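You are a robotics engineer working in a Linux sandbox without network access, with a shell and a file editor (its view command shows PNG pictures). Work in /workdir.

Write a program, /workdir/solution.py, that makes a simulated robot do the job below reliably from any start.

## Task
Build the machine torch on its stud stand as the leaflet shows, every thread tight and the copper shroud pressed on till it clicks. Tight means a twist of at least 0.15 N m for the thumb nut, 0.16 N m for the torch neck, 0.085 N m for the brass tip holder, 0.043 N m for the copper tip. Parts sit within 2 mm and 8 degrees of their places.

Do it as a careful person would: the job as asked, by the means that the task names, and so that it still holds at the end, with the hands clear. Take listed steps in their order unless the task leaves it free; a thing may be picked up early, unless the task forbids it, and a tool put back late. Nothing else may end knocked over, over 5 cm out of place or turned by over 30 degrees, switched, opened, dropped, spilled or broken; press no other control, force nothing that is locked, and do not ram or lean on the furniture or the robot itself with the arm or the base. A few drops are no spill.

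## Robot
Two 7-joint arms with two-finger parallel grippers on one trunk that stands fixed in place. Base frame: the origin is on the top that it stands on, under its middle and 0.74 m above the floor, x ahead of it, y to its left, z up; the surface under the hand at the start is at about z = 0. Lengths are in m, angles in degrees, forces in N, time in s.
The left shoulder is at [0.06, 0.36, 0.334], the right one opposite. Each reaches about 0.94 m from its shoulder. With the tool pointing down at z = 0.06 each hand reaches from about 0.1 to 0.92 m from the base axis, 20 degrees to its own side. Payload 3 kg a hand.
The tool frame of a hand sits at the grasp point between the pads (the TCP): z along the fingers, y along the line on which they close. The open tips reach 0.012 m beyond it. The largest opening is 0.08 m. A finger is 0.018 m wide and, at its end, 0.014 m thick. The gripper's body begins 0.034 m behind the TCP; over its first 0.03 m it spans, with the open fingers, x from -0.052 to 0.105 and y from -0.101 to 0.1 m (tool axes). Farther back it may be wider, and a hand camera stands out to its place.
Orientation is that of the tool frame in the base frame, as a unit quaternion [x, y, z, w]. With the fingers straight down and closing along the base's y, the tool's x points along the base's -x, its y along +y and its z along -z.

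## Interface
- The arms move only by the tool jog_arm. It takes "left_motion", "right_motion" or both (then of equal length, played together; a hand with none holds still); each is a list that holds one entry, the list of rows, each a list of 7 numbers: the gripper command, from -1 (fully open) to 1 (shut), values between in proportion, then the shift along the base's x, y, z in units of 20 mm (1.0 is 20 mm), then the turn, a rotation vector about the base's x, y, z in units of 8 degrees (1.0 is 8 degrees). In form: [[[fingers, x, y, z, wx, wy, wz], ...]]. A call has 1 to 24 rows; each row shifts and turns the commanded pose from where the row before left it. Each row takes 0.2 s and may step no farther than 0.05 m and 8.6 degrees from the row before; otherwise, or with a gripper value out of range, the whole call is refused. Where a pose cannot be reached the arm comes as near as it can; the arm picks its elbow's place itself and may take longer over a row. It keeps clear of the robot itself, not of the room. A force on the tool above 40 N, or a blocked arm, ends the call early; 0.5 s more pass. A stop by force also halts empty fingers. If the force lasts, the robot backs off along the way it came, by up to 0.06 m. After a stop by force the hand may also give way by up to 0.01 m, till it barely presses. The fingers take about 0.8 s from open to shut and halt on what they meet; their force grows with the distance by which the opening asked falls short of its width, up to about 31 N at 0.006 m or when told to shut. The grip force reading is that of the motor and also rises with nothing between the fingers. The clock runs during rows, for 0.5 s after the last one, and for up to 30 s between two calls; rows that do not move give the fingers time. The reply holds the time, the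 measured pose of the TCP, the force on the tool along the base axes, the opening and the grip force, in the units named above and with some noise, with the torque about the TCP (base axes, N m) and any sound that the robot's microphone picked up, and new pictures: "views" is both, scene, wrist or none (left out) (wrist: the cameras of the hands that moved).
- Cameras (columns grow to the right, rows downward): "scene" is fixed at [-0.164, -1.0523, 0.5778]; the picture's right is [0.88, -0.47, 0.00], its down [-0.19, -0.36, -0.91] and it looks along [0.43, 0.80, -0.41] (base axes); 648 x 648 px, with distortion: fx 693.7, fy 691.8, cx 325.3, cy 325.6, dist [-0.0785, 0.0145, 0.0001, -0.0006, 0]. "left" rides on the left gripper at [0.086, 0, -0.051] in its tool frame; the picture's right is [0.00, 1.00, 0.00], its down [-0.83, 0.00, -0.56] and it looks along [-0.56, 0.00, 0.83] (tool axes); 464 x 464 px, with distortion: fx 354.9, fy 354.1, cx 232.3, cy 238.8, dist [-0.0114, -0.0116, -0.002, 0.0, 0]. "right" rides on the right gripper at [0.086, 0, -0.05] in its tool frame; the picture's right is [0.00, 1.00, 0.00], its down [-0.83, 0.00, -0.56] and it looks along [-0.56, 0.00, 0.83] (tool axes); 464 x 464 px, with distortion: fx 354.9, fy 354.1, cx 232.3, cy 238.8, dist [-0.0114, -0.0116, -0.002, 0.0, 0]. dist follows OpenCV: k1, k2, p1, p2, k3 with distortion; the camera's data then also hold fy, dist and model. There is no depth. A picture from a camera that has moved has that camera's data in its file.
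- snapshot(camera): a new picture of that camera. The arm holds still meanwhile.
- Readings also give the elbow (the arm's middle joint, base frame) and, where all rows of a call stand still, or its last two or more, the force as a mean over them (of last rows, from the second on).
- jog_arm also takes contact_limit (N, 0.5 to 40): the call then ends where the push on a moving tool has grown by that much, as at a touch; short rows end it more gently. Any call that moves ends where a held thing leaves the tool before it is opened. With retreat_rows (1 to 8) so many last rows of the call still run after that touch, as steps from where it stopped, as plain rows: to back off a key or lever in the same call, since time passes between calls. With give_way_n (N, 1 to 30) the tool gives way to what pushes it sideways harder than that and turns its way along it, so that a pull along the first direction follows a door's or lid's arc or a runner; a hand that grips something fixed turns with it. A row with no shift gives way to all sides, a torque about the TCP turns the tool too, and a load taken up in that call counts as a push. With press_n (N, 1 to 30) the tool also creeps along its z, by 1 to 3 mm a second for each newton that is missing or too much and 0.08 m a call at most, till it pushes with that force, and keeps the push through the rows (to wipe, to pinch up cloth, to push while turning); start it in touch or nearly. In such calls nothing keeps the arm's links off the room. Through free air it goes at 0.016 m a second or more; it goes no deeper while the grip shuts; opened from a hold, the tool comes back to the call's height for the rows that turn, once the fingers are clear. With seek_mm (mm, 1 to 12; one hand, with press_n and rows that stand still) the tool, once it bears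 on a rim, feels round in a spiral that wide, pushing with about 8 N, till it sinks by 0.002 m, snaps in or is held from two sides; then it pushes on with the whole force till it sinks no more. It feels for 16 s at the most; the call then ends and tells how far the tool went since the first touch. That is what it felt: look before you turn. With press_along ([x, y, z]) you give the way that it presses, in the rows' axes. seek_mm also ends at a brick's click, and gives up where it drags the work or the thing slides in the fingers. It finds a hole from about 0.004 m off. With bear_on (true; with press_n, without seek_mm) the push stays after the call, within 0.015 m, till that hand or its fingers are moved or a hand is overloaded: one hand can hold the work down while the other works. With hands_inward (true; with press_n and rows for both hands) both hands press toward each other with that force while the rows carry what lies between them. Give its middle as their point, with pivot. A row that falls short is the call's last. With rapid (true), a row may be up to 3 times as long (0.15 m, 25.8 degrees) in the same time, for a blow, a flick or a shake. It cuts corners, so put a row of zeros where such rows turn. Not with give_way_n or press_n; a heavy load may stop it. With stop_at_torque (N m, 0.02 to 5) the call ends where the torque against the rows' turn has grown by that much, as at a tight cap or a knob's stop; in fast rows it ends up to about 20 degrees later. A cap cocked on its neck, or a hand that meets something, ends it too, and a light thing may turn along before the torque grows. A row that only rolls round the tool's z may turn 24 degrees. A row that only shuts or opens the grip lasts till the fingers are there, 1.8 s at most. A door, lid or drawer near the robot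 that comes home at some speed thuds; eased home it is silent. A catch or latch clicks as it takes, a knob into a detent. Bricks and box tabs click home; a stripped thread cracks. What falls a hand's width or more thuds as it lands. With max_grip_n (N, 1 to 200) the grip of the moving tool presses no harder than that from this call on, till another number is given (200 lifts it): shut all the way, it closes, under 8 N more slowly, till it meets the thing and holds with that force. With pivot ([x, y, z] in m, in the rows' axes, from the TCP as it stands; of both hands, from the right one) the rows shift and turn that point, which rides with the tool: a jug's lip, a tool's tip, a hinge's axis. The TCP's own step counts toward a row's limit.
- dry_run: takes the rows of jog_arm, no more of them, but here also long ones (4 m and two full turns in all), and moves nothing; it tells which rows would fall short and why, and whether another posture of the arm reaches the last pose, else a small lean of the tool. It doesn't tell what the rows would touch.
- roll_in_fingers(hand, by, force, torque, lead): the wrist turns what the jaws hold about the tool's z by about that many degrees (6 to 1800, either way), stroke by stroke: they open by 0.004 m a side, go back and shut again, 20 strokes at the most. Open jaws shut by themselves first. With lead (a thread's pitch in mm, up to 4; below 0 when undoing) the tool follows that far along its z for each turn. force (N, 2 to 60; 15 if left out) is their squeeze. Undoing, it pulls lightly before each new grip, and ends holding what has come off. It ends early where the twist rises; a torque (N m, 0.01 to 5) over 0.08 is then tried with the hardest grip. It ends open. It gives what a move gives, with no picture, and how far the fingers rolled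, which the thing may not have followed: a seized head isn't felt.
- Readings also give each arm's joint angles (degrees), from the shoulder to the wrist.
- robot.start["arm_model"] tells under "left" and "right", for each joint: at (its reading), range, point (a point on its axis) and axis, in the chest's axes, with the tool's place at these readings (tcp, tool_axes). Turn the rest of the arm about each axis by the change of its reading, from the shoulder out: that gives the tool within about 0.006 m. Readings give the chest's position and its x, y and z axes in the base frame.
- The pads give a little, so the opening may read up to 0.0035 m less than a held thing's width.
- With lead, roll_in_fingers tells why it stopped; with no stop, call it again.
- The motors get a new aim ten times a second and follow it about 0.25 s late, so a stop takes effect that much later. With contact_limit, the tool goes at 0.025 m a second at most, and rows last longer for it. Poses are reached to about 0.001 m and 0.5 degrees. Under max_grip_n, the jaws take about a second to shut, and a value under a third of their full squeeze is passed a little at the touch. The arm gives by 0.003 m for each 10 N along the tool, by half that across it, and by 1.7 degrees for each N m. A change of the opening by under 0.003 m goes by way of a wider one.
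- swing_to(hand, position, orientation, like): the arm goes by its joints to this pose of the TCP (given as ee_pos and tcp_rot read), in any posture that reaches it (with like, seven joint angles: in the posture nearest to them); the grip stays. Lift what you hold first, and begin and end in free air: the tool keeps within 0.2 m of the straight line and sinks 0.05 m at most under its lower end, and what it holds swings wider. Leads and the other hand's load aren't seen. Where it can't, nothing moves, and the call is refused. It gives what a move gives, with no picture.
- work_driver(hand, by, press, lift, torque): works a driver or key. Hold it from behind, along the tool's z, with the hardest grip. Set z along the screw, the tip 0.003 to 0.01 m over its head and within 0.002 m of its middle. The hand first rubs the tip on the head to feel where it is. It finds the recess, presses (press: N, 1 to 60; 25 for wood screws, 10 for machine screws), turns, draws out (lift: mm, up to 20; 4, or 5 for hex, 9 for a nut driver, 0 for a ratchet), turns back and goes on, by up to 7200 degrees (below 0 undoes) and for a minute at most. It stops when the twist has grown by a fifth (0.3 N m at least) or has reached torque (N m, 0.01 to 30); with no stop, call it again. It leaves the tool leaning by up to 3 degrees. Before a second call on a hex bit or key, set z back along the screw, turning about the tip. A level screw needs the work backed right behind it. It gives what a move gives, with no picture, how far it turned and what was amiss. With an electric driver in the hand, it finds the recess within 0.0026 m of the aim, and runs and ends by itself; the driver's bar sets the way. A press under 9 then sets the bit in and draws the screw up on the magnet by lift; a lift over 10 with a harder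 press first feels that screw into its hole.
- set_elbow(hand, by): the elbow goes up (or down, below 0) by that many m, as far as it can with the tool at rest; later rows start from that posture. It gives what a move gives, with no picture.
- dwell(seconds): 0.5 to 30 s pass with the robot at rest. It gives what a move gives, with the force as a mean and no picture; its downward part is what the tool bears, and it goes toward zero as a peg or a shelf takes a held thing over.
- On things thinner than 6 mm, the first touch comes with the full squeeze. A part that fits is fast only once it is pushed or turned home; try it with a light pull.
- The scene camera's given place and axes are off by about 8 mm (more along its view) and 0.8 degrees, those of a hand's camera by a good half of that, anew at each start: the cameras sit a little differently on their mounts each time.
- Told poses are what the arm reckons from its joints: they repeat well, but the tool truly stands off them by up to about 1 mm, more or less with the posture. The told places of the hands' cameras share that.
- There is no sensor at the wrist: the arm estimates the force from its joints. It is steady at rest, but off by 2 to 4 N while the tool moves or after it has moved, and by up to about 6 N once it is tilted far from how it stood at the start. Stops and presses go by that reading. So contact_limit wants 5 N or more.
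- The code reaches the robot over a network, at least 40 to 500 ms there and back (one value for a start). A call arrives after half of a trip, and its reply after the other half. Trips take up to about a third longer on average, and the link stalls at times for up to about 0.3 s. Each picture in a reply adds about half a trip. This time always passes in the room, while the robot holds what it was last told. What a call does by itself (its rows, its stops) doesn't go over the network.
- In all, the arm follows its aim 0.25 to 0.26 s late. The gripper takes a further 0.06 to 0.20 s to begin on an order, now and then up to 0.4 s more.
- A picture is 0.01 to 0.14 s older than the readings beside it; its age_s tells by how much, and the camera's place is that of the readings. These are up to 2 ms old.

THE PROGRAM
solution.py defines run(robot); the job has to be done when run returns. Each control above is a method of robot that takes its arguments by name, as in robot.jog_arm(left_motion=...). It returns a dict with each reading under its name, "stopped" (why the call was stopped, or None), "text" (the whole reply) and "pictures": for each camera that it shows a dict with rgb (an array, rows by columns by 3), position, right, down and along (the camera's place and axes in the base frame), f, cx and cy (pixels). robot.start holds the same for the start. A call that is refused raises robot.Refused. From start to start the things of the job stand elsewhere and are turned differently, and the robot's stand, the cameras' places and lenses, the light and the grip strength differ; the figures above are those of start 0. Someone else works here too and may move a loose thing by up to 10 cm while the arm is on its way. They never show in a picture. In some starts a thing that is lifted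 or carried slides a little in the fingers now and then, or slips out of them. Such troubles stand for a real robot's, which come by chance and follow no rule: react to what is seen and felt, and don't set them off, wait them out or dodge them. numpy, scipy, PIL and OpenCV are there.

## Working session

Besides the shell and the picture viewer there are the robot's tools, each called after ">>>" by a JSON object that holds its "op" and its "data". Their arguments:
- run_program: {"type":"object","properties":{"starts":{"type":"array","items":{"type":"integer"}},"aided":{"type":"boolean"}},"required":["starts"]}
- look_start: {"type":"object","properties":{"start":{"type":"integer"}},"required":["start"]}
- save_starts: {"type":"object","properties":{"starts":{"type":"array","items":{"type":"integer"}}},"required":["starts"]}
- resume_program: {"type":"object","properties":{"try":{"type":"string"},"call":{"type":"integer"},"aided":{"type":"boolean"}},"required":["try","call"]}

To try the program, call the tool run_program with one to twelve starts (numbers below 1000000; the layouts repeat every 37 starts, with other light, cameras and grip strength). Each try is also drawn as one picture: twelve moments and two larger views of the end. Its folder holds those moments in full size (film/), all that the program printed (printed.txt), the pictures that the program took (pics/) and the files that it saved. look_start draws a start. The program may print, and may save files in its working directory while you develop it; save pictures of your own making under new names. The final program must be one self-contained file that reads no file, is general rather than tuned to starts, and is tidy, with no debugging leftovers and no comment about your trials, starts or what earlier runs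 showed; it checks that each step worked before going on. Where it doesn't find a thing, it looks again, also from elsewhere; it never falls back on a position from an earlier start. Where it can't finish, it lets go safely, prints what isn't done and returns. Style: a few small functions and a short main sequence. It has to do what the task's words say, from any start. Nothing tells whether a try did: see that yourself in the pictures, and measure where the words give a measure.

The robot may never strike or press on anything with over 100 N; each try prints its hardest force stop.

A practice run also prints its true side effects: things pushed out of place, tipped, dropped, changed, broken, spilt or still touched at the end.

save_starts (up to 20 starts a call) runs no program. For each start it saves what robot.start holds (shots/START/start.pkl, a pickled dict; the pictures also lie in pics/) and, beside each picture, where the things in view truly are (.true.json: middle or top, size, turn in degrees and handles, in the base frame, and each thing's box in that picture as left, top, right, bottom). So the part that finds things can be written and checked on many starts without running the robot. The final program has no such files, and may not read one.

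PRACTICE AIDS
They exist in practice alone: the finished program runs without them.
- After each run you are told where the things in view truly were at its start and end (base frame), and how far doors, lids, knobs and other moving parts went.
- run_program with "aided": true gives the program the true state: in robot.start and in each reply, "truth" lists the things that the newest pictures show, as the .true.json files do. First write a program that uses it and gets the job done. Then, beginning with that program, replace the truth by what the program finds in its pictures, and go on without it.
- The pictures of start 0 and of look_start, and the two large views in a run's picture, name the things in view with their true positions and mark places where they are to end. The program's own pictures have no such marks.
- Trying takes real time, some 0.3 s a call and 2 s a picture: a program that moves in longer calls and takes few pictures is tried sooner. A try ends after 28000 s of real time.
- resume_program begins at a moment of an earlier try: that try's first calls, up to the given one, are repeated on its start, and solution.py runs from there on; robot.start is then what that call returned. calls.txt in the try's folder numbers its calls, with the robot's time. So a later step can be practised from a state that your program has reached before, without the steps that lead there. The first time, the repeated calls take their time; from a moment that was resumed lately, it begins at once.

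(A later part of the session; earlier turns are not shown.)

```bash
cd /workdir && cat dev/f.sh; n=$(grep -an "^PICK torch neck" runs/031_start138/log.txt | head -1 | cut -d: -f1); sed -n "$n,+75p" runs/031_start138/log.txt | cut -c1-260
```

```text
f () 
{ 
    awk -v a=$2 -v b=$3 '/^#[0-9]+ /{n=substr($1,2)+0} n>=a&&n<=b' runs/$1/log.txt | sed -e "s/jog_arm //; s/'\(left\|right\)_motion': /\1 /; s/ rt=[0-9]*//; s/ t=None//; s/{'camera': '\([a-z]*\)'}/\1/; s/'//g; s/{stops so far[^}]*}//; s/{head pan[^}]*}//" | cut -c1-${4:-250}
}
PICK torch neck left 4.9 20.0 [ 1.4  0.  70.2] 20
#120 t=211.6 rt=469 swing_to right[-27, 16, -10, 130, 16, 70, 3] p=[0.406, -0.5688, 0.1245] F=[-1.0, 1.4, 0.5] M=[-0.17, 0.01, -0.1] g=0.08 0.0N   
#121 t=214.3 rt=471 swing_to right[-73, 10, 0, 120, 0, 50, 3] p=[0.2321, -0.9042, 0.2402] F=[0.2, 2.0, 0.0] M=[-0.1, -0.01, 0.01] g=0.08 0.2N   
#122 t=215.6 rt=472 jog_arm {'left_motion': '1x[0.06, 0.0, 0.0, 0.0, 0.0, 0.0, 0.0]'} p=[0.2817, 0.8866, 0.2402] F=[-0.3, -1.4, -0.5] M=[0.12, 0.01, 0.06] g=0.0373 0.1N   
#123 t=218.4 rt=474 swing_to left[-22, -1, -1, 127, 1, 47, -44] p=[0.5633, 0.5731, 0.2919] F=[0.5, -1.2, 0.9] M=[0.14, 0.08, 0.11] g=0.0373 0.0N   
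#124 t=221.0 rt=476 swing_to left[21, -11, 0, 135, 1, 43, -112] p=[0.542, 0.1722, 0.3369] F=[1.2, -1.1, -1.0] M=[0.18, 0.07, 0.01] g=0.0373 0.1N   
#125 t=223.4 rt=477 swing_to left[64, -22, 2, 142, 1, 40, -180] p=[0.2604, -0.0806, 0.3727] F=[1.3, -0.6, -1.5] M=[0.11, 0.13, -0.11] g=0.0373 0.0N   
#126 t=225.3 rt=479 swing_to left[73, 17, 0, 133, -15, 11, -158] p=[0.2186, -0.2051, 0.1529] F=[0.0, -1.3, 0.9] M=[0.23, 0.04, -0.11] g=0.0373 0.1N   
#127 t=226.1 rt=480 jog_arm {'left_motion': '1x[0.06, 0.0, -0.0, 0.0, 0.0, 0.0, -0.0]'} p=[0.2186, -0.205, 0.1528] F=[0.6, 0.0, 1.4] M=[0.09, 0.11, -0.14] g=0.0373 0.0N   
#128 t=229.0 rt=481 swing_to left[75, 17, -2, 133, -13, 10, -79] p=[0.2194, -0.2046, 0.1536] F=[1.6, -1.1, 0.8] M=[0.16, 0.08, -0.06] g=0.0373 0.0N   
#129 t=None rt=482 snapshot {'camera': 'left'}   
#130 t=231.9 rt=484 swing_to left[75, 17, -2, 133, -13, 10, -159] p=[0.2196, -0.2049, 0.1531] F=[0.9, -1.1, 0.7] M=[0.15, -0.05, -0.15] g=0.0373 0.1N   
#131 t=232.7 rt=485 jog_arm {'left_motion': '1x[0.06, -0.022, -0.012, -0.044, -0.01, 0.024, -0.006]'} p=[0.2183, -0.2049, 0.153] F=[0.0, -0.4, 1.2] M=[0.13, -0.01, -0.1] g=0.0373 0.2N   
#132 t=None rt=486 snapshot {'camera': 'left'}   
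   home_in 0.78 0.72 [-0.3  0.   0.1] [-0.   0.  -0.1] <-1 -1 -1 t0/0>
#133 t=234.1 rt=488 jog_arm {'left_motion': '2x[0.06, 0.155, -0.349, -1.055, -0.0, 0.0, -0.006]'} p=[0.2249, -0.219, 0.1109] F=[0.9, -0.8, -0.4] M=[0.13, 0.05, -0.09] g=0.0373 0.2N   
#134 t=None rt=489 snapshot {'camera': 'left'}   
   home_in 0.78 0.8 [-0.3  0.1  0.5] [ 0.  -0.  -0.2] <-1 -1 -1 t0/0>
#135 t=236.0 rt=490 jog_arm {'left_motion': '1x[0.06, 0.128, -0.274, -0.826, 0.0, -0.0, -0.014]', 'contact_limit': 10} p=[0.2276, -0.2243, 0.0936] F=[-0.5, -0.7, -1.0] M=[0.1, -0.09, -0.1] g=0.0373 0.1N   
#136 t=237.1 rt=492 jog_arm {'left_motion': '1x[0.06, 0.085, -0.187, -0.564, 0.0, 0.0, 0.0]', 'contact_limit': 8} p=[0.2288, -0.228, 0.0828] F=[0.4, -0.9, -1.1] M=[0.12, -0.09, -0.04] g=0.0373 0.2N   
#137 t=238.1 rt=492 jog_arm {'left_motion': '1x[1.0, 0.0, 0.0, 0.0, 0.0, 0.0, 0.0]', 'max_grip_n': 31} p=[0.2289, -0.228, 0.083] F=[0.0, 0.1, 0.0] M=[0.08, -0.09, 0.02] g=0.0266 22.1N   
#138 t=239.3 rt=494 jog_arm {'left_motion': '3x[1.0, 0.0, 0.007, 0.426, 0.002, -0.008, -0.009]'} p=[0.2292, -0.2282, 0.1075] F=[2.0, -1.5, -0.7] M=[0.11, 0.11, -0.23] g=0.0067 22.5N   
#139 t=240.1 rt=494 jog_arm {'left_motion': '1x[1, 0, 0, 0, 0, 0, 0]'} p=[0.2291, -0.2284, 0.1076] F=[1.8, -1.0, -0.2] M=[0.07, 0.1, -0.2] g=0.0067 22.1N   
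#140 t=241.1 rt=496 jog_arm {'left_motion': '2x[1.0, -0.108, 0.233, 0.705, -0.0, 0.0, 0.0]'} p=[0.2247, -0.2187, 0.1362] F=[1.5, -1.6, -1.8] M=[0.19, 0.07, -0.19] g=0.0066 22.2N   
#141 t=241.9 rt=496 jog_arm {'left_motion': '1x[1, 0, 0, 0, 0, 0, 0]'} p=[0.2248, -0.2188, 0.1361] F=[2.5, -2.5, -1.0] M=[0.27, 0.18, -0.15] g=0.0066 22.8N   
#142 t=None rt=497 snapshot {'camera': 'left'}   
   check_grip 0.49 0.51 [ 0.5  0.8 14. ] [ 0.4  0.8 14. ] -0.3  <1 -3 10 t0/1>
#143 t=244.8 rt=501 swing_to left[67, -5, 2, 141, -3, 25, -174] p=[0.2513, -0.1375, 0.2767] F=[0.8, -0.4, -1.5] M=[-0.01, 0.04, -0.1] g=0.0066 22.1N   
#144 t=245.6 rt=502 jog_arm {'left_motion': '1x[1, 0, 0, 0, 0, 0, 0]'} p=[0.2512, -0.1376, 0.2762] F=[1.9, -0.2, -0.7] M=[0.01, 0.08, -0.16] g=0.0066 22.4N   
#145 t=248.4 rt=505 swing_to left[52, -6, 1, 149, -4, 55, -89] p=[0.2873, 0.071, 0.1799] F=[-0.5, -2.9, -2.6] M=[0.42, -0.09, 0.15] g=0.0069 22.4N   
#146 t=249.2 rt=506 jog_arm {'left_motion': '1x[1, 0, 0, 0, 0, 0, 0]'} p=[0.2872, 0.071, 0.1794] F=[1.6, -0.7, -2.5] M=[0.17, 0.13, 0.13] g=0.0069 21.7N   
#147 t=252.0 rt=509 swing_to left[39, -7, -1, 157, -6, 85, -4] p=[0.2232, 0.2616, 0.1785] F=[-0.4, -2.9, -3.9] M=[0.35, -0.03, 0.23] g=0.0067 21.8N   
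#148 t=252.8 rt=510 jog_arm {'left_motion': '1x[1, 0, 0, 0, 0, 0, 0]'} p=[0.2234, 0.2614, 0.1786] F=[0.0, -2.7, -3.9] M=[0.38, 0.0, 0.22] g=0.0067 22.3N   
#149 t=253.8 rt=511 swing_to left[41, -1, 0, 159, -3, 78, -2] p=[0.2023, 0.2503, 0.139] F=[-0.8, -2.4, -3.0] M=[0.46, 0.01, 0.23] g=0.0067 22.2N   
#150 t=254.6 rt=511 jog_arm {'left_motion': '1x[1, 0, 0, 0, 0, 0, 0]'} p=[0.2022, 0.2503, 0.1387] F=[-1.4, -2.4, -3.7] M=[0.43, -0.09, 0.26] g=0.0067 22.2N   
RAKE die spring left [ 38.  -1.   4. 159.  -3.  78.  -2.] [ -0. -65.   0.] 35 55
#151 t=None rt=512 snapshot {'camera': 'left'}   
   check_grip 0.07 0.1 [ 1.  -0.2  1.5] [-0.2 -1.2  0.4] -3.1  <-16 16 20 t35/0>
MISHAP the torch neck has shifted in the fingers
#152 t=257.4 rt=517 swing_to left[49, 10, 0, 129, -15, 58, -30] p=[0.3767, 0.0506, 0.1662] F=[-0.4, -0.6, -0.2] M=[0.26, 0.09, 0.15] g=0.0 15.9N STOP stopped (left hand): the held thing left the tool {'stopped (left hand)': 'the held thing left the tool; the c
#153 t=258.2 rt=517 jog_arm {'left_motion': '1x[1, 0, 0, 0, 0, 0, 0]'} p=[0.3767, 0.0517, 0.1656] F=[0.4, -1.4, -1.5] M=[0.32, 0.12, 0.19] g=0.0 15.8N   
MISHAP the torch neck slipped out of the fingers
ASIDE die spring [0.148 0.278 0.012]
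#154 t=275.9 rt=558 swing_to left[48, 0, 1, 129, -14, 72, -28] p=[0.3768, 0.0517, 0.2459] F=[-0.2, -3.5, 0.4] M=[0.52, 0.05, 0.06] g=0.0 15.9N   
#155 t=277.7 rt=559 swing_to left[9, 3, 1, 126, -9, 66, -27] p=[0.5407, 0.2956, 0.2537] F=[-2.5, -2.0, -1.8] M=[0.37, -0.32, 0.09] g=0.0 16.7N   
#156 t=279.7 rt=560 swing_to left[-29, 5, 1, 122, -5, 61, -26] p=[0.5199, 0.6203, 0.2653] F=[1.1, -3.4, -0.2] M=[0.44, 0.05, -0.04] g=0.0 16.2N   
#157 t=282.4 rt=562 swing_to left[-67, 7, 0, 118, 0, 55, -25] p=[0.2831, 0.8867, 0.2803] F=[0.3, -0.9, 1.7] M=[0.1, -0.08, -0.08] g=0.0 16.4N   
#158 t=284.2 rt=563 swing_to left[-67, 10, 0, 120, 0, 50, -25] p=[0.282, 0.8869, 0.2398] F=[1.7, 0.4, 0.2] M=[0.01, 0.21, 0.15] g=0.0 16.2N   
#159 t=287.8 rt=566 swing_to right[-31, 9, 22, 113, 16, 74, 27] p=[0.5929, -0.3991, 0.29] F=[0.2, 1.6, 1.0] M=[-0.15, -0.08, -0.03] g=0.08 0.0N   
#160 t=289.7 rt=567 swing_to right[8, 8, 46, 107, 31, 97, 51] p=[0.2623, 0.0945, 0.3904] F=[0.1, 2.0, 1.0] M=[-0.17, -0.07, 0.11] g=0.08 0.1N   
#161 t=292.7 rt=569 swing_to right[40, 57, 35, 86, 14, 64, 58] p=[0.2054, 0.2774, 0.0694] F=[-0.1, 0.9, 1.1] M=[-0.2, -0.14, 0.02] g=0.08 0.1N   
#162 t=None rt=571 snapshot {'camera': 'right'}   
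#163 t=295.5 rt=574 swing_to right[24, 32, 41, 96, 22, 80, 54] p=[0.2707, 0.2014, 0.2674] F=[-0.9, 1.7, 0.4] M=[-0.24, -0.13, 0.08] g=0.08 0.1N   
#164 t=297.0 rt=575 swing_to right[7, 7, 46, 107, 31, 97, 51] p=[0.2642, 0.0946, 0.3893] F=[0.0, 1.6, 0.5] M=[-0.24, -0.15, 0.11] g=0.08 0.0N   
#165 t=297.9 rt=576 swing_to right[7, 13, 47, 109, 31, 97, 56] p=[0.256, 0.0889, 0.3525] F=[-1.4, 1.1, 1.3] M=[-0.23, -0.21, 0.1] g=0.08 0.1N   
#166 t=300.1 rt=578 swing_to right[54, 7, 13, 123, 82, 54, 48] p=[0.1898, 0.2409, 0.3148] F=[-1.9, 0.0, 1.1] M=[-0.07, -0.02, -0.28] g=0.08 0.1N   
#167 t=302.1 rt=579 swing_to right[97, 3, -16, 138, 132, 10, 42] p=[0.1833, 0.1453, 0.2102] F=[0.4, 0.7, 0.5] M=[-0.03, 0.13, -0.08] g=0.08 0.0N   
#168 t=303.7 rt=580 swing_to right[101, 32, -18, 121, 153, 20, 30] p=[0.1484, 0.222, 0.07] F=[0.0, 0.5, 1.1] M=[-0.12, 0.12, -0.14] g=0.08 0.0N   
#169 t=None rt=581 snapshot {'camera': 'right'}   
   refresh die spring True 0.58 [148.4 278.1   9.5] [-0.1  0.2 -2.4] 1 <-1 0 -3 t1/0>
ASIDE die spring [0.148 0.278 0.009]
MISHAP the hands have no room for the die spring
ASIDE die spring [0.148 0.278 0.009]
#170 t=329.8 rt=627 swing_to right[95, 3, -14, 138, 132, 10, 41] p=[0.1824, 0.1455, 0.2101] F=[0.9, 0.4, 0.7] M=[-0.05, 0.21, -0.14] g=0.08 0.1N   
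#171 t=331.8 rt=628 swing_to right[82, -3, -14, 138, 132, 10, 34] p=[0.2986, 0.1128, 0.2613] F=[-0.3, 0.2, 0.5] M=[-0.09, 0.1, -0.21] g=0.08 0.2N   
#172 t=333.9 rt=630 swing_to right[72, 7, -10, 122, 85, 49, 39] p=[0.2658, 0.2381, 0.3282] F=[0.4, 0.3, 0.7] M=[-0.14, 0.23, -0.14] g=0.08 0.0N   
#173 t=335.8 rt=631 swing_to right[60, 16, -3, 106, 38, 88, 44] p=[0.2448, 0.1527, 0.2869] F=[0.0, 0.3, 0.1] M=[-0.03, -0.03, 0.01] g=0.08 0.0N   
#174 t=337.7 rt=633 swing_to right[66, 51, 1, 83, 43, 73, 43] p=[0.2047, 0.2785, 0.0673] F=[-0.4, 0.5, 0.6] M=[-0.11, -0.14, 0.02] g=0.08 0.1N   
#175 t=None rt=633 snapshot {'camera': 'right'}   
#176 t=340.6 rt=636 swing_to right[61, 17, -4, 106, 38, 88, 44] p=[0.2446, 0.1539, 0.2868] F=[0.0, 0.7, 1.6] M=[-0.08, -0.18, 0.05] g=0.08 0.0N   
#177 t=341.7 rt=637 swing_to right[57, 7, -4, 106, 38, 88, 36] p=[0.2804, 0.1394, 0.3767] F=[-1.4, 1.0, 0.4] M=[-0.09, -0.19, -0.01] g=0.08 0.0N   
#178 t=343.6 rt=638 swing_to right[76, 5, -9, 122, 85, 49, 39] p=[0.2146, 0.252, 0.3453] F=[0.3, 0.6, 0.9] M=[0.01, 0.11, -0.19] g=0.08 0.1N   
#179 t=345.5 rt=640 swing_to right[97, 3, -17, 138, 133, 10, 41] p=[0.1827, 0.1456, 0.2077] F=[0.6, -0.2, 1.0] M=[-0.12, 0.11, -0.09] g=0.08 0.0N   
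#180 t=347.9 rt=642 swing_to right[101, 32, -18, 121, 153, 21, 30] p=[0.1482, 0.222, 0.0671] F=[-0.1, -0.1, 0.9] M=[-0.02, 0.12, -0.16] g=0.08 0.1N   
#181 t=None rt=643 snapshot {'camera': 'right'}   
   refresh die spring True 0.62 [148.5 277.9  11.9] [ 0.1 -0.2  2.4] 0 <-0 -0 -0 t0/0>
```

```bash
cd /workdir && cat src/h_build.py
```

```text
# ------------------------------------------------------------------ the torch

@dataclass(frozen=True)
class Thread:
    start: float   # the height in mm at which the part rests on it, not yet turned
    pitch: float
    tight: float   # N m
    tool: float    # the height of the tool over the part's bottom, in mm


@dataclass(frozen=True)
class Step:
    """A part, what it is aimed by, and the heights in mm at which its bottom begins to go on and ends."""
    kind: str
    base: str
    entry: float
    seat: float
    x: float = 0
    y: float = 0
    thread: Thread = None

    def pose(self, cell, height=None):
        return cell.built[0].T @ pose(np.array([self.x, self.y, self.seat if height is None else height]) * MM)

    def place(self, cell):
        end = self.seat if self.thread is None else self.thread.start
        turns = pose(R=turn(UP, np.arange(0, 360, 15))) if self.kind == "brass tip holder" else symmetries(self.kind)
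        base = next((thing for thing in cell.built if thing.kind == self.base), cell.built[0])
        return Place(self.pose(cell, end) @ turns, (self.entry - end) * MM, base)


STEPS = [
    Step("insulating plate", "stand", 84.7, 21.9),
    Step("spring housing", "stand", 84.7, 29.8),
    *[Step("die spring", "spring housing", 45.8, 34, x, y) for x, y in POCKETS],
    Step("neck plate", "stand", 84.7, 46),
    *[Step("thumb nut", "neck plate", 84.7, 67.8, x, 0, Thread(74.3, 1.0, 0.15, 17.5)) for x in STUDS],
    Step("torch neck", "neck plate", 83.5, 72.1, thread=Thread(78.4, 2.0, 0.16, 66)),
    Step("insulator ring", "torch neck", 156, 140.2),
    Step("brass tip holder", "torch neck", 156, 148.7, thread=Thread(152.9, 1.25, 0.085, 20)),
    Step("gas diffuser", "brass tip holder", 172.7, 148.8),
    Step("copper tip", "torch neck", 172.7, 166, thread=Thread(169.4, 1.0, 0.043, 21)),
    Step("copper shroud", "torch neck", 195, 139.8),
]
STROKE = 240   # degrees that the wrist turns in one go


def roll(arm, degrees, pitch=0.0, step=24, **options):
    """Turns the tool about its own axis, clockwise for degrees above 0, following a thread of that pitch."""
    n, z = max(1, math.ceil(abs(degrees) / step)), arm.aim[:3, 2]
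    row = [1 - arm.opening / 0.04, *(z * pitch * MM * degrees / 360 / n / 0.02).tolist(), *(z * degrees / n / 8).tolist()]
    return arm.jog([row] * n, **options)


class Screwing:
    """Screws a part home that rests on its thread, stroke by stroke, watching it go down."""

    def __init__(self, cell, part, step):
        self.cell, self.part, self.thread = cell, part, step.thread
        self.arm = max(cell.arms, key=lambda arm: np.linalg.norm(part.middle - arm.foot))
        self.hold = pose([0, 0, self.thread.tool * MM], DOWN)
        self.others = cell.around(part)
        self.seat, self.travel = step.pose(cell)[2, 3], (step.thread.start - step.seat) * MM
        self.start, self.heights = None, []

    def come_down(self):
        """Brings the open hand round the part, with the wrist wound back."""
        arm, part = self.arm, self.part
        arm.other.make_room(part.middle)
        arm.set_fingers(opening_for(part.kind))
        poses = part.T @ symmetries(part.kind)
        index, Q = arm.chain.postures(backed(poses @ self.hold, STANDOFF), ELBOWS[:1] + [10, 0, -15, 0, 0, 0, 0])
        k = np.argmin(np.abs(arm.chain.wound(Q) - 42))
        if not arm.travel(Q[k]):
            raise Mishap(f"the hand finds no way to the {part.kind}")
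        part.T = poses[index[k]]
        home_in(arm, part, self.hold, self.others)
        self.start = arm.T
        note('   come_down', arm.q.round(), 'height', round((part.T[2, 3] - self.seat) * 1000, 2))

    def wind_back(self):
        """Opens the fingers, turns back, measures the part's height, and gets ready to grip it again."""
        arm, part = self.arm, self.part
        arm.set_fingers(opening_for(part.kind))
        roll(arm, 60 - (turn_of(arm.T[:3, :3] @ self.start[:3, :3].T) @ self.start[:3, 2] + 60) % 360)
        view = look(arm)
        seen = track(part, [view], (0.15, 0.15, 1.2, 0.001, 0.001, 0.001 if part.shape.round else 20), self.others)
        note('   stroke height', round((seen.T[2, 3] - self.seat) * 1000, 2), round(seen.score, 2), arm.q.round(), off_truth(self.cell, seen))
        if not in_sight(seen, view, self.others):
            raise Mishap(f"the {part.kind} has come off its thread")
        part.T = min(seen.T @ symmetries(part.kind), key=lambda T: apart(T @ self.hold, self.start)[1] + 1000 * (
            arm.chain.wound(arm.q) + turn_of((T @ self.hold)[:3, :3] @ arm.T[:3, :3].T) @ arm.T[:3, 2] < 5))
        self.heights.append(np.clip(part.T[2, 3] - self.seat, -2 * MM, min(self.heights) + MM))
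        part.T[2, 3] = self.seat + self.heights[-1]
        if abs(arm.q[2]) > 45:
            arm.back_off(STANDOFF)
            self.come_down()
        else:
            arm.reach(part.T @ self.hold)

    def gain(self, strokes):
        """How many strokes' worth the part has sunk in the last so many."""
        before = self.heights[-1 - strokes] if len(self.heights) > strokes else np.inf
        return (before - self.heights[-1]) / (self.thread.pitch * MM * STROKE / 360)

    def run_down(self):
        """Turns the part with a light grip till it is on its seat and sinks no more."""
        self.heights = [self.part.T[2, 3] - self.seat]
        low = max(min(2.5 * MM, 0.55 * self.travel), self.heights[0] - 0.7 * self.travel)
        while self.gain(3) > 1.3 or self.heights[-1] > low:
            if self.gain(7) < 1:
                raise Mishap(f"the {self.part.kind} does not run down its thread")
            self.arm.set_fingers(0, max_grip_n=14)
            roll(self.arm, STROKE, self.thread.pitch, **({"press_n": 5} if self.gain(3) < 1.3 else {}))
            self.wind_back()

    def tighten(self):
        """Turns on with a firm grip till the twist is over the least, and then till the fingers slip."""
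        arm = self.arm
        for _ in range(4):
            arm.set_fingers(0, max_grip_n=FIRM)
            reply = roll(arm, 120, step=5, stop_at_torque=self.thread.tight + 0.025)
            note('   twist', reply["stopped"], reply[arm.side + "_moment"])
            if "torque" in str(reply["stopped"]):
                roll(arm, 90, step=5)
                arm.set_fingers(opening_for(self.part.kind))
                return
            self.wind_back()
        raise Mishap(f"the {self.part.kind} does not get tight")

    def finish(self):
        self.come_down()
        self.run_down()
        self.tighten()
        self.arm.back_off(0.015, speed=0.3)
        self.arm.back_off(0.045)
        self.part.T = track(self.part, [look(self.arm)], (0.3, 0.3, 0.5, 0.001, 0.001, 20), self.others).T


def press_home(arm):
    """Presses the shroud on till it clicks."""
    for force in (12, 25):
        arm.jog(STILL * 2, press_n=force, press_along=[0, 0, -1])
        if arm.cell.clicked:
            return
    raise Mishap("the copper shroud does not click")


def check_placed(cell, step, views):
    """Makes sure that the part in work is at its place, by the views at hand or else from two other sides."""
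    part, others = cell.in_work, cell.around(cell.in_work)
    highest = 3 * MM if step.thread is None else (step.thread.start - step.seat + 2.5) * MM
    for closer in [False] * bool(views) + [True]:
        views = views_round(cell, part.middle, 0.145 + part.shape.size) if closer else views
        seen = track(part, views, (0.4 + closer, 0.4 + closer, 3, 2, 2, 1), others)
        off = seen.T[:3, 3] - (as_seen(cell, step.place(cell).base, views) @ step.pose(cell))[:3, 3]
        note('   in place', round(seen.score, 2), (off * 1000).round(1), round(angle(seen.axis, UP), 1), off_truth(cell, seen))
        if seen.score > SURE and np.linalg.norm(off[:2]) < 4 * MM and -3.5 * MM < off[2] < highest and angle(seen.axis, UP) < 7:
            return
    sights = [(view, view.unexplained(others)) for view in views]
    middles = [seen.T @ pose(part.shape.middle), step.pose(cell) @ pose(part.shape.middle, turn(X, 180))]
    seen = settle_on(part.kind, middles + list(climb(part.kind, part.middle, sights, others)), views, others)
    cell.in_work, cell.last_seen = None, part.middle * [1, 1, 0]
    part.T, part.score = seen.T, seen.score
    if seen.score < LIKELY:
        cell.things.remove(part)
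    raise Mishap(f"the {part.kind} is not in its place")


def set_in(cell, step):
    """Fetches the step's part and leaves it on its place. Gives the arm that did it."""
    place = step.place(cell)
    arm, seat = put(fetch(cell, find(cell, step.kind), place.seats), place)
    if step.kind == "copper shroud":
        press_home(arm)
    let_go(arm)
    cell.in_work = Thing(step.kind, seat if seat[2, 2] > 0 else seat @ symmetries(step.kind)[-1])
    cell.things.append(cell.in_work)
    return arm


def mount(cell, step):
    """Does one step of the leaflet. After a mishap it goes on with a part that is on already."""
    views = [] if cell.in_work else [look(set_in(cell, step))]
    part = cell.in_work
    check_placed(cell, step, views)
    if step.thread:
        Screwing(cell, part, step).finish()
    part.T[:3, 3], cell.in_work = step.pose(cell)[:3, 3], None
    cell.built.append(part)


def recover(cell):
    """Gets both hands empty and into free air."""
    for arm in cell.arms:
        if arm.load is None and arm.margin(arm.q)[0] < 0:
            arm.set_fingers(max(arm.gap + 6 * MM, arm.opening))
            arm.back_off(0.06)
    for arm in cell.arms:
        if arm.load is not None:
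            put_away(arm)


def persist(cell, job, *arguments):
    """Does the job, with new tries after mishaps."""
    for cell.mishaps in range(12):
        try:
            if cell.mishaps:
                recover(cell)
            return job(cell, *arguments)
        except (Mishap, cell.robot.Refused) as mishap:
            print("trying again:", mishap)
            note('MISHAP', mishap)
    raise Failed("too many mishaps")


def shut_in_later(cell, thing):
    """Whether the loose part is shut in, or would be much harder to get at beside what is built before it."""
    if cell.built[0].distance(thing.middle[None], 0.2)[0] > 0.11 and cell.elbow_room(thing.middle) > 0.15:
        return False
    steps = STEPS[:max(i for i, step in enumerate(STEPS) if step.kind == thing.kind) + 1]
    seats, loose, things = steps[-1].place(cell).seats, cell.loose, cell.things
    now = plan_pick(cell, thing, seats, loose)
    cell.things = things + [Thing(step.kind, step.pose(cell)) for step in steps[:-1]]
    later = plan_pick(cell, thing, seats, loose)
    cell.things = things
    return now is None or later is None or later[0] > now[0] + 5


def clear_the_stand(cell):
    """Sets aside the parts that stand too near the stand or the robot."""
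    for thing in sorted(cell.loose, key=lambda thing: -thing.box[1][2]):
        if thing in cell.things and shut_in_later(cell, thing):
            note('ASIDE', thing.kind, thing.middle.round(3))
            put_away(fetch(cell, thing))


def get_bearings(cell):
    """Finds the leaflet, the stand, the boards and the parts, keeping high over the table till then."""
    clutter = Thing("clutter", pose([0.3, 0, 0]))
    cell.things = [clutter, Thing("leaflet's strip", pose([0.57, 0, 0]))]
    leaflet = read_leaflet(cell)
    cell.things = [clutter, leaflet]
    known, views = [leaflet] + [Thing("robot's foot", pose(arm.foot)) for arm in cell.arms], []
    for offset in (0, 0.08):
        if any(lacking(kind, known) for kind in FIXTURES + PARTS):
            views += survey(cell, offset)
            add_fixtures(views, known)
            take_stock(views, known)
    cell.things, cell.built = known, [thing for thing in known if thing.kind == "stand"]
    if not cell.built:
        raise Failed("the stand is not in sight")


def stand_clear(cell):
    """Takes both hands, empty, away from the work."""
    try:
        recover(cell)
        for arm in cell.arms:
            arm.make_room(cell.built[0].middle if cell.built else 0.4 * X)
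    except (Failed, Mishap) as failure:
        print("the hands may not be clear:", failure)


def run(robot):
    cell = Cell(robot)
    try:
        get_bearings(cell)
        persist(cell, clear_the_stand)
        for step in STEPS:
            persist(cell, mount, step)
        print("the torch is built")
    except Failed as failure:
        print(f"stopped: {failure}. Not done:", ", ".join(step.kind for step in STEPS[max(0, len(cell.built) - 1):]))
    stand_clear(cell)
```

```bash
cd /workdir && cat src/b_shapes.py
```

```text
# ------------------------------------------------------------------ shapes

COLOURS = {   # least and greatest hue (degrees), saturation and lightness, with the table top as white
    "blue": ((-135, 0.15, 0.4), (-105, 9, 9)), "red": ((10, 0.28, 0.4), (38, 9, 9)),
    "copper": ((36, 0.12, 0.4), (60, 0.6, 9)), "brass": ((62, 0.1, 0.4), (92, 0.48, 9)),
    "yellow": ((62, 0.3, 0.4), (88, 9, 9)), "steel": ((-140, 0.017, 0.62), (-80, 0.2, 9)),
    "white": ((-180, 0, 0.72), (180, 0.12, 9)), "black": ((-180, 0, 0), (180, 0.13, 0.68))}
BIT = {colour: 1 << i for i, colour in enumerate(COLOURS)}
GREYS = BIT["steel"] | BIT["white"] | BIT["black"]
KIN = {"blue": BIT["blue"], "red": BIT["red"] | BIT["copper"] | GREYS, "copper": BIT["copper"] | BIT["red"] | GREYS,
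       "brass": BIT["brass"] | BIT["yellow"] | GREYS, "yellow": BIT["brass"] | BIT["yellow"] | GREYS}
OUTLOOKS = np.array([[math.cos(2.39996 * i) * math.sqrt(1 - z * z), math.sin(2.39996 * i) * math.sqrt(1 - z * z), z]
                     for i, z in enumerate(np.linspace(-1, 1, 150))])   # directions spread over the sphere


@dataclass(frozen=True)
class Solid:
    """A prism or cone along z. Its outline is a rounded rectangle (a circle where a = b = 0) or a hexagon."""
    colour: str
    z0: float
    z1: float
    r0: float
    r1: float
    a: float = 0.0
    b: float = 0.0
    x: float = 0.0
    y: float = 0.0
    hexagon: bool = False

    def distance(self, P):
        u, v = np.abs(P[..., 0] - self.x), np.abs(P[..., 1] - self.y)
        if self.hexagon:
            across = np.maximum(v, 0.5 * v + 0.866 * u)
        else:
            across = np.hypot(np.maximum(u - self.a, 0), np.maximum(v - self.b, 0))
        t = np.clip((P[..., 2] - self.z0) / (self.z1 - self.z0), 0, 1)
        side = across - self.r0 - t * (self.r1 - self.r0)
        end = np.maximum(self.z0 - P[..., 2], P[..., 2] - self.z1)
        return np.hypot(np.maximum(side, 0), np.maximum(end, 0)) + np.minimum(np.maximum(side, end), 0)

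    def outermost(self, normals, z):
        """The points of the side, at heights z, that lie farthest along the level normals."""
        r = self.r0 + (z - self.z0) / (self.z1 - self.z0) * (self.r1 - self.r0)
        if self.hexagon:
            corner = np.round(np.arctan2(normals[:, 1], normals[:, 0]) / (np.pi / 3)) * np.pi / 3
            normals = np.column_stack([np.cos(corner), np.sin(corner)]) / 0.866
        xy = normals * np.reshape(r, (-1, 1)) + np.sign(normals) * [self.a, self.b] + [self.x, self.y]
        return np.column_stack([xy, np.broadcast_to(z, len(xy))])

    def outline(self, z, step):
        """Evenly spaced points round the side at height z, and the tangents there."""
        turns = (np.arange(181) + 0.5) * np.pi / 90
        corners = self.outermost(np.column_stack([np.cos(turns), np.sin(turns)]), z)
        along = np.r_[0, np.cumsum(np.linalg.norm(np.diff(corners, axis=0), axis=1) + 1e-12)]
        count = max(10, round(along[-1] / step))
        s = (np.arange(count) + 0.5) / count * along[-1]
        here, ahead = (np.column_stack([np.interp(s + d, along, c) for c in corners.T]) for d in (0, 1e-5))
        return here, unit(ahead - here)

    @cached_property
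    def corners(self):
        return np.vstack([self.outline(z, (self.a + self.b + self.r0) / 5)[0] for z in (self.z0, self.z1)])

    def flanks(self, eye, step):
        """Points and tangents of the two lines along which the side turns away from the eye."""
        z = self.z0 + (self.z1 - self.z0) * np.linspace(0, 1, 2 * max(1, round((self.z1 - self.z0) / step)) + 1)[1::2]
        turns = (np.arange(180) + 0.5) * np.pi / 90
        normals = np.column_stack([np.cos(turns), np.sin(turns)])
        slope = (self.r0 - self.r1) / (self.z1 - self.z0)
        to_eye = eye - self.outermost(normals, self.z0)
        facing = (to_eye[:, :2] * normals).sum(1) + slope * to_eye[:, 2] > 0
        rims = normals[facing != np.roll(facing, 1)]
        ends = [self.outermost(rims, height) for height in (self.z0, self.z1)]
        return self.outermost(np.repeat(rims, len(z), 0), np.tile(z, len(rims))), np.repeat(unit(ends[1] - ends[0]), len(z), 0)


def rod(colour, z0, z1, d0, d1=None, x=0, y=0, hexagon=False):
    return Solid(colour, *(v * MM for v in (z0, z1, d0 / 2, (d1 or d0) / 2, 0, 0, x, y)), hexagon)


def slab(colour, z0, z1, length, width, r, x=0, y=0):
    return Solid(colour, *(v * MM for v in (z0, z1, r, r, length / 2 - r, width / 2 - r, x, y)))


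def hole(z, d, x=0, y=0):
    """The mouth of a hole in a level face."""
    return rod("black", z, z + 1, d, x=x, y=y)


class Shape:
    """Solids and hole mouths, with sample points on their edges and faces."""

    def __init__(self, solids, holes=()):
        self.solids, self.holes = solids, holes
        self.height = max(s.z1 for s in solids) + min(s.z0 for s in solids)
        self.radius = max(math.hypot(abs(s.x) + s.a, abs(s.y) + s.b) + max(s.r0, s.r1) for s in solids)
        self.width = 2 * max(min(s.a, s.b) + s.r0 for s in solids)
        self.round = all(s.a == s.x == s.y == 0 and not s.hexagon for s in solids)
        self.middle, self.size = self.height / 2 * UP, math.hypot(self.radius, self.height / 2)
        self.corners = np.vstack([s.corners for s in solids])
        self.step = max(2 * MM, self.radius / 20, self.height / 28)
        levels = [(s, z, r) for s in solids for z, r in ((s.z0, s.r0), (s.z1, s.r1))]
        keys = [(s.x, s.y, s.a, s.colour, z, r) for s, z, r in levels]
        lines = [s.outline(z, self.step) for (s, z, _), key in zip(levels, keys) if keys.count(key) == 1]
        lines += [h.outline(h.z0, min(self.step, 1.6 * MM)) for h in holes]
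        self.edges, self.tangents = (np.vstack(part) for part in zip(*lines))
        faces = [(self.face_points(s), s.colour) for s in solids]
        self.skin = np.vstack([points for points, _ in faces])
        self.colours = np.array([BIT[colour] for points, colour in faces for _ in points], np.uint8)
        self.normals = unit(np.column_stack([self.distance(self.skin + e) - self.distance(self.skin - e) for e in 1e-4 * np.eye(3)]))
        self.hues = int(np.bitwise_or.reduce(self.colours)) & ~GREYS

    def face_points(self, s):
        step = 1.6 * self.step
        heights = np.linspace(s.z0, s.z1, 2 * max(1, round((s.z1 - s.z0) / step)) + 1)[1::2]
        points = [s.outline(z, step)[0] for z in heights]
        for z, r in ((s.z0, s.r0), (s.z1, s.r1)):
            for inset in np.arange(1.3 * MM, min(r + s.b, r + s.a), step):
                inner = max(r - inset, 0.5 * MM)
                less = inset - (r - inner)
                points.append(replace(s, r0=inner, r1=inner, a=max(s.a - less, 0), b=max(s.b - less, 0)).outline(z, step)[0])
        points = np.vstack(points)
        covers = [other for other in self.solids if other is not s] + [replace(h, z0=h.z0 - MM) for h in self.holes]
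        return points[np.all([c.distance(points) > 0.5 * MM for c in covers] + [np.ones(len(points))], axis=0)]

    def distance(self, P):
        return np.min([s.distance(P) for s in self.solids], axis=0)

    def is_solid(self, P):
        """Which of the points lie in it, and not in line with a hole."""
        return np.all([self.distance(P) < 0] + [np.hypot(P[:, 0] - h.x, P[:, 1] - h.y) > h.r0 for h in self.holes], axis=0)

    def hides(self, points, eye):
        """Which of its own points the shape hides from the eye."""
        depths = np.array([0.8, 2, 4, 6.5, 10, 14, 19, 25, 32, 40, 52])[:, None, None] * MM
        return (self.distance(points + depths * unit(eye - points)) < -0.12 * MM).any(0)

    def seen_from(self, eye):
        """The edge points with their tangents, and the face points with their colours, that the eye sees."""
        lines = [(self.edges, self.tangents)] + [s.flanks(eye, self.step) for s in self.solids]
        edges, tangents = (np.vstack(part) for part in zip(*lines))
        facing = np.flatnonzero((unit(eye - self.skin) * self.normals).sum(1) > 0.45)
        shown = ~self.hides(np.vstack([edges, self.skin[facing]]), eye)
        a, b = shown[:len(edges)], facing[shown[len(edges):]]
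        return edges[a], tangents[a], self.skin[b], self.colours[b]

    def halo(self, eye):
        """Points just outside the outline that the eye sees."""
        outward = turn(eye - self.middle, np.arange(16) * 22.5) @ unit(np.cross(eye - self.middle, [0.3, 0.5, 0.8]))
        return self.edges[(outward @ self.edges.T).argmax(1)] + 3 * MM * outward

    @lru_cache(maxsize=None)
    def outlook(self, index):
        """A few points seen from that direction, about the middle (edges, their ends, faces, halo), and colours."""
        eye = self.middle + 0.4 * OUTLOOKS[index]
        edges, tangents, skin, colours = self.seen_from(eye)
        a, b = (np.linspace(0, len(points) - 1, count).astype(int) for points, count in ((edges, 48), (skin, 32)))
        points = np.vstack([edges[a], edges[a] + MM * tangents[a], skin[b], self.halo(eye)]) - self.middle
        return points.astype(np.float32), colours[b]


@dataclass(eq=False)
class Thing:
    kind: str
    T: np.ndarray
    score: float = 0.0

    @property
    def shape(self):
        return SHAPES[self.kind]

    @property
    def axis(self):
        return self.T[:3, 2]

    @property
    def middle(self):
        return self.at(self.shape.height / 2)

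    def at(self, z, x=0.0, y=0.0):
        return apply(self.T, [x, y, z])

    @property
    def box(self):
        """Its least and greatest x, y and z."""
        corners = apply(self.T, self.shape.corners)
        return corners.min(0), corners.max(0)

    def distance(self, P, within=0.05):
        """How far the points are from it, up to the given bound."""
        result, (low, high) = np.full(P.shape[:-1], within), self.box
        near = np.all([np.abs(P[..., i] - (low[i] + high[i]) / 2) < (high[i] - low[i]) / 2 + within for i in range(3)], axis=0)
        if near.any():
            result[near] = np.minimum(within, self.shape.distance(apply(inv(self.T), P[near])))
        return result


STUDS = (-48.15, 48.15)
POCKETS = [(x, y) for x in (-19, 19) for y in (-11.55, 11.55)]


def plate(colour, z0, z1):
    return slab(colour, z0, z1, 121.7, 50.1, 20.4)


def stud_holes(z):
    return [hole(z, 6.4, x) for x in STUDS]


def tube(colour, height, outside, bore):
    return Shape([rod(colour, 0, height, outside)], [hole(0, bore), hole(height, bore)])


def board(length, width, pegs, ribs=()):
    return Shape([slab("blue", 0, 11.8, length, width, 7)] + [rod("white", 11.8, 22, d, x=x, y=y) for x, y, d in pegs]
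                 + [slab("white", 11.8, top, 8, 41, 0.5, x, y) for x, y, top in ribs])


SHAPES = {   # lengths in mm
    "plate board": board(261, 234, [(x, y, 6) for x in (-100.7, -50.7) for y in (-42.9, 27)],
                         [(x, y, top) for x in (24, 84) for y, top in ((77.5, 25), (-2.7, 19), (-82.8, 19))]),
    "neck board": board(201, 219, [(-69, 74.5, 14), (-9, 74.5, 17), (61, 44.7, 20.5), (-69, -0.5, 7), (-9, -0.5, 7),
                                   (-69, -75.5, 5), (-9, -75.5, 5.5), (61, -55.2, 11.5)]),
    "stand": Shape([slab("blue", 0, 8, 169.2, 79.2, 9), plate("steel", 8, 21.7)]
                   + [rod("steel", 21.7, 84.7, 5.9, x=x) for x in STUDS]
                   + [rod("steel", 8, 11, 11, x=x, y=y) for x in (-74.3, 74.3) for y in (-29.2, 29.2)]),
    "insulating plate": Shape([plate("copper", 0, 7.8)], stud_holes(0) + stud_holes(7.8)),
    "neck plate": Shape([plate("black", 12, 21.6), rod("black", 21.6, 25.5, 25), rod("brass", 25.5, 37.5, 11.6)]
                        + [rod("black", 0, 12, 14, x=x) for x in STUDS], stud_holes(0) + stud_holes(21.6)),
    "spring housing": Shape([plate("steel", 0, 16)],
                            stud_holes(0) + stud_holes(16) + [hole(16, 12.6, x, y) for x, y in POCKETS]),
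    "copper shroud": Shape([rod("copper", 0, 37.9, 27.1), rod("copper", 37.9, 58.1, 27.1, 19.7)],
                           [hole(0, 23), hole(58.1, 14.9)]),
    "torch neck": Shape([rod("brass", 0, 16.5, 28.6), rod("black", 16.5, 61.4, 17.4), rod("steel", 61.4, 67.6, 27.1),
                         rod("brass", 67.6, 83.9, 7.7)], [hole(0, 12.5)]),
    "insulator ring": tube("red", 8.1, 19.7, 8.4),
    "die spring": Shape([rod("yellow", 1.5, 22.5, 11)]),   # only the wire's two ends stand out beyond this
    "copper tip": Shape([rod("copper", 0, 6.7, 5.6), rod("copper", 6.7, 22.1, 9.9), rod("copper", 22.1, 28.9, 9.9, 5.6)]),
    "brass tip holder": Shape([rod("brass", 0, 24, 12.9, hexagon=True)], [hole(0, 8.2), hole(24, 6)]),
    "thumb nut": Shape([rod("white", 0, 4.8, 13.7), rod("white", 4.8, 14.1, 21.9)], [hole(0, 6.3), hole(14.1, 6.3)]),
    "gas diffuser": tube("white", 19.5, 20.7, 15.2),
    "robot's foot": Shape([slab("white", 0, 22, 196, 196, 8, x=-56), slab("white", 0, 100, 228, 164, 70, x=-40)]),
    "leaflet": Shape([slab("white", 0, 150, 300, 540, 2)]),
    "clutter": Shape([slab("white", 0, 110, 700, 1600, 2)]),
    "leaflet's strip": Shape([slab("white", 0, 290, 300, 1200, 2)]),
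}
FIXTURES = ("stand", "neck board", "plate board")
PLATES = ("insulating plate", "neck plate", "spring housing")
LONG_PARTS = ("copper shroud", "torch neck")
SMALL_PARTS = ("insulator ring", "die spring", "copper tip", "brass tip holder", "thumb nut", "gas diffuser")
PARTS = PLATES + LONG_PARTS + SMALL_PARTS
TWO_ENDED = ("insulator ring", "die spring", "gas diffuser")   # these go in either way up
COUNTS = {"die spring": 4, "thumb nut": 2}
```

```bash
cd /workdir && grep -a -B1 -A8 "^PICK torch neck" runs/031_start112/log.txt runs/031_start145/log.txt | grep -av "^[^#]*-#" | cut -c1-200; grep -ah "^PICK torch neck" runs/03*/log.txt | sort | uniq -c
```

```text
runs/031_start112/log.txt-   refresh copper tip False 0.41 [ 366.6 -130.8    5.9] [-1.   1.1  1.4] 91 <2 2 1 t91/90>
runs/031_start112/log.txt:PICK torch neck right 3.8 20.0 [ 1.4  0.  70.2] 20
--
runs/031_start112/log.txt-   refresh torch neck True 0.59 [438.9  80.3  40.8] [-1.  -0.  -1.3] 0 <1 1 -2 t0/0>
runs/031_start112/log.txt:PICK torch neck left 3.8 30.0 [ 2.   0.  70.9] 30
--
runs/031_start112/log.txt-   refresh die spring False 0.48 [180.8 417.5   5.9] [0.3 0.3 0.4] 98 <-0 -0 -0 t98/90>
runs/031_start112/log.txt:PICK torch neck right 14.7 110.0 [ 7.8  0.  36.1] 21
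--
runs/031_start112/log.txt-   refresh die spring False 0.1 [380.9 381.3  27.1] [ 1.2  0.6 -0. ] 180 <1 6 9 t180/90>
runs/031_start112/log.txt:PICK torch neck left 3.7 30.0 [ 6.  0. 47.] 30
--
runs/031_start112/log.txt-   refresh torch neck True 0.69 [433.1 187.3  40.8] [ 0.7 -0.4 -0.2] 0 <0 0 -2 t0/0>
runs/031_start112/log.txt:PICK torch neck left 2.2 0.0 [ 0.   0.  62.4] 0
--
runs/031_start145/log.txt-   refresh copper shroud False 0.77 [343.4 -64.1  13.3] [-0.1 -0.3  0.3] 90 <0 1 -1 t90/90>
runs/031_start145/log.txt:PICK torch neck right 2.7 -60.0 [-3.5  0.  45.5] 16
--
runs/031_start145/log.txt-   refresh torch neck True 0.6 [ 430.6 -380.2   13.8] [-6.1 -7.9 -0.8] 90 <-0 -0 -0 t90/91>
runs/031_start145/log.txt:PICK torch neck right 4.1 80.0 [ 3.9  0.  44.2] 10
      2 PICK torch neck left 1.7 0.0 [ 0.   0.  70.4] 0
      1 PICK torch neck left 11.3 -20.0 [-5.4  0.  62.2] 20
      1 PICK torch neck left 11.9 -110.0 [-3.8  0.   9.6] 20
      1 PICK torch neck left 12.5 -100.0 [-3.9  0.  10.3] 10
      1 PICK torch neck left 2.2 0.0 [ 0.   0.  62.4] 0
      1 PICK torch neck left 2.9 0.0 [ 0.   0.  62.4] 0
      1 PICK torch neck left 3.0 0.0 [ 0.   0.  64.4] 0
      1 PICK torch neck left 3.0 0.0 [ 0.   0.  70.4] 0
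      1 PICK torch neck left 3.5 0.0 [ 0.   0.  62.4] 0
      1 PICK torch neck left 3.7 20.0 [ 1.4  0.  70.2] 20
      1 PICK torch neck left 3.7 30.0 [ 6.  0. 47.] 30
      1 PICK torch neck left 3.8 0.0 [ 0.   0.  68.4] 0
      1 PICK torch neck left 3.8 30.0 [ 2.   0.  70.9] 30
      1 PICK torch neck left 4.9 20.0 [ 1.4  0.  70.2] 20
      1 PICK torch neck left 5.9 -10.0 [-4.7  0.  62.3] 10
      1 PICK torch neck left 6.1 -20.0 [-1.4  0.  68.2] 20
      1 PICK torch neck left 6.1 30.0 [ 2.   0.  72.9] 30
      1 PICK torch neck left 6.2 10.0 [ 0.7  0.  62.3] 10
      1 PICK torch neck left 6.3 -20.0 [-1.4  0.  65.2] 20
      1 PICK torch neck left 6.5 -20.0 [-1.4  0.  62.2] 20
      1 PICK torch neck left 6.6 -20.0 [-1.4  0.  66.2] 20
      1 PICK torch neck left 9.6 -100.0 [-7.9  0.  10.3] 11
      1 PICK torch neck right 1.7 0.0 [ 0.   0.  70.4] 0
      1 PICK torch neck right 13.5 -80.0 [-3.9  0.  11.7] 12
      1 PICK torch neck right 14.7 110.0 [ 7.8  0.  36.1] 21
      1 PICK torch neck right 2.3 0.0 [ 0.   0.  70.4] 0
      1 PICK torch neck right 2.7 -60.0 [-3.5  0.  45.5] 16
      1 PICK torch neck right 2.7 0.0 [ 0.   0.  62.4] 0
      1 PICK torch neck right 3.1 -10.0 [-0.7  0.  62.3] 10
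      1 PICK torch neck right 3.4 30.0 [ 2.   0.  70.9] 30
      1 PICK torch neck right 3.5 0.0 [ 0.   0.  62.4] 0
      1 PICK torch neck right 3.8 20.0 [ 1.4  0.  70.2] 20
      1 PICK torch neck right 4.0 20.0 [ 1.4  0.  70.2] 20
      1 PICK torch neck right 4.1 20.0 [ 1.4  0.  71.2] 20
      1 PICK torch neck right 4.1 80.0 [ 3.9  0.  44.2] 10
      1 PICK torch neck right 5.7 -60.0 [-3.5  0.  45.5] 30
      1 PICK torch neck right 6.3 30.0 [ 6.  0. 47.] 30
```

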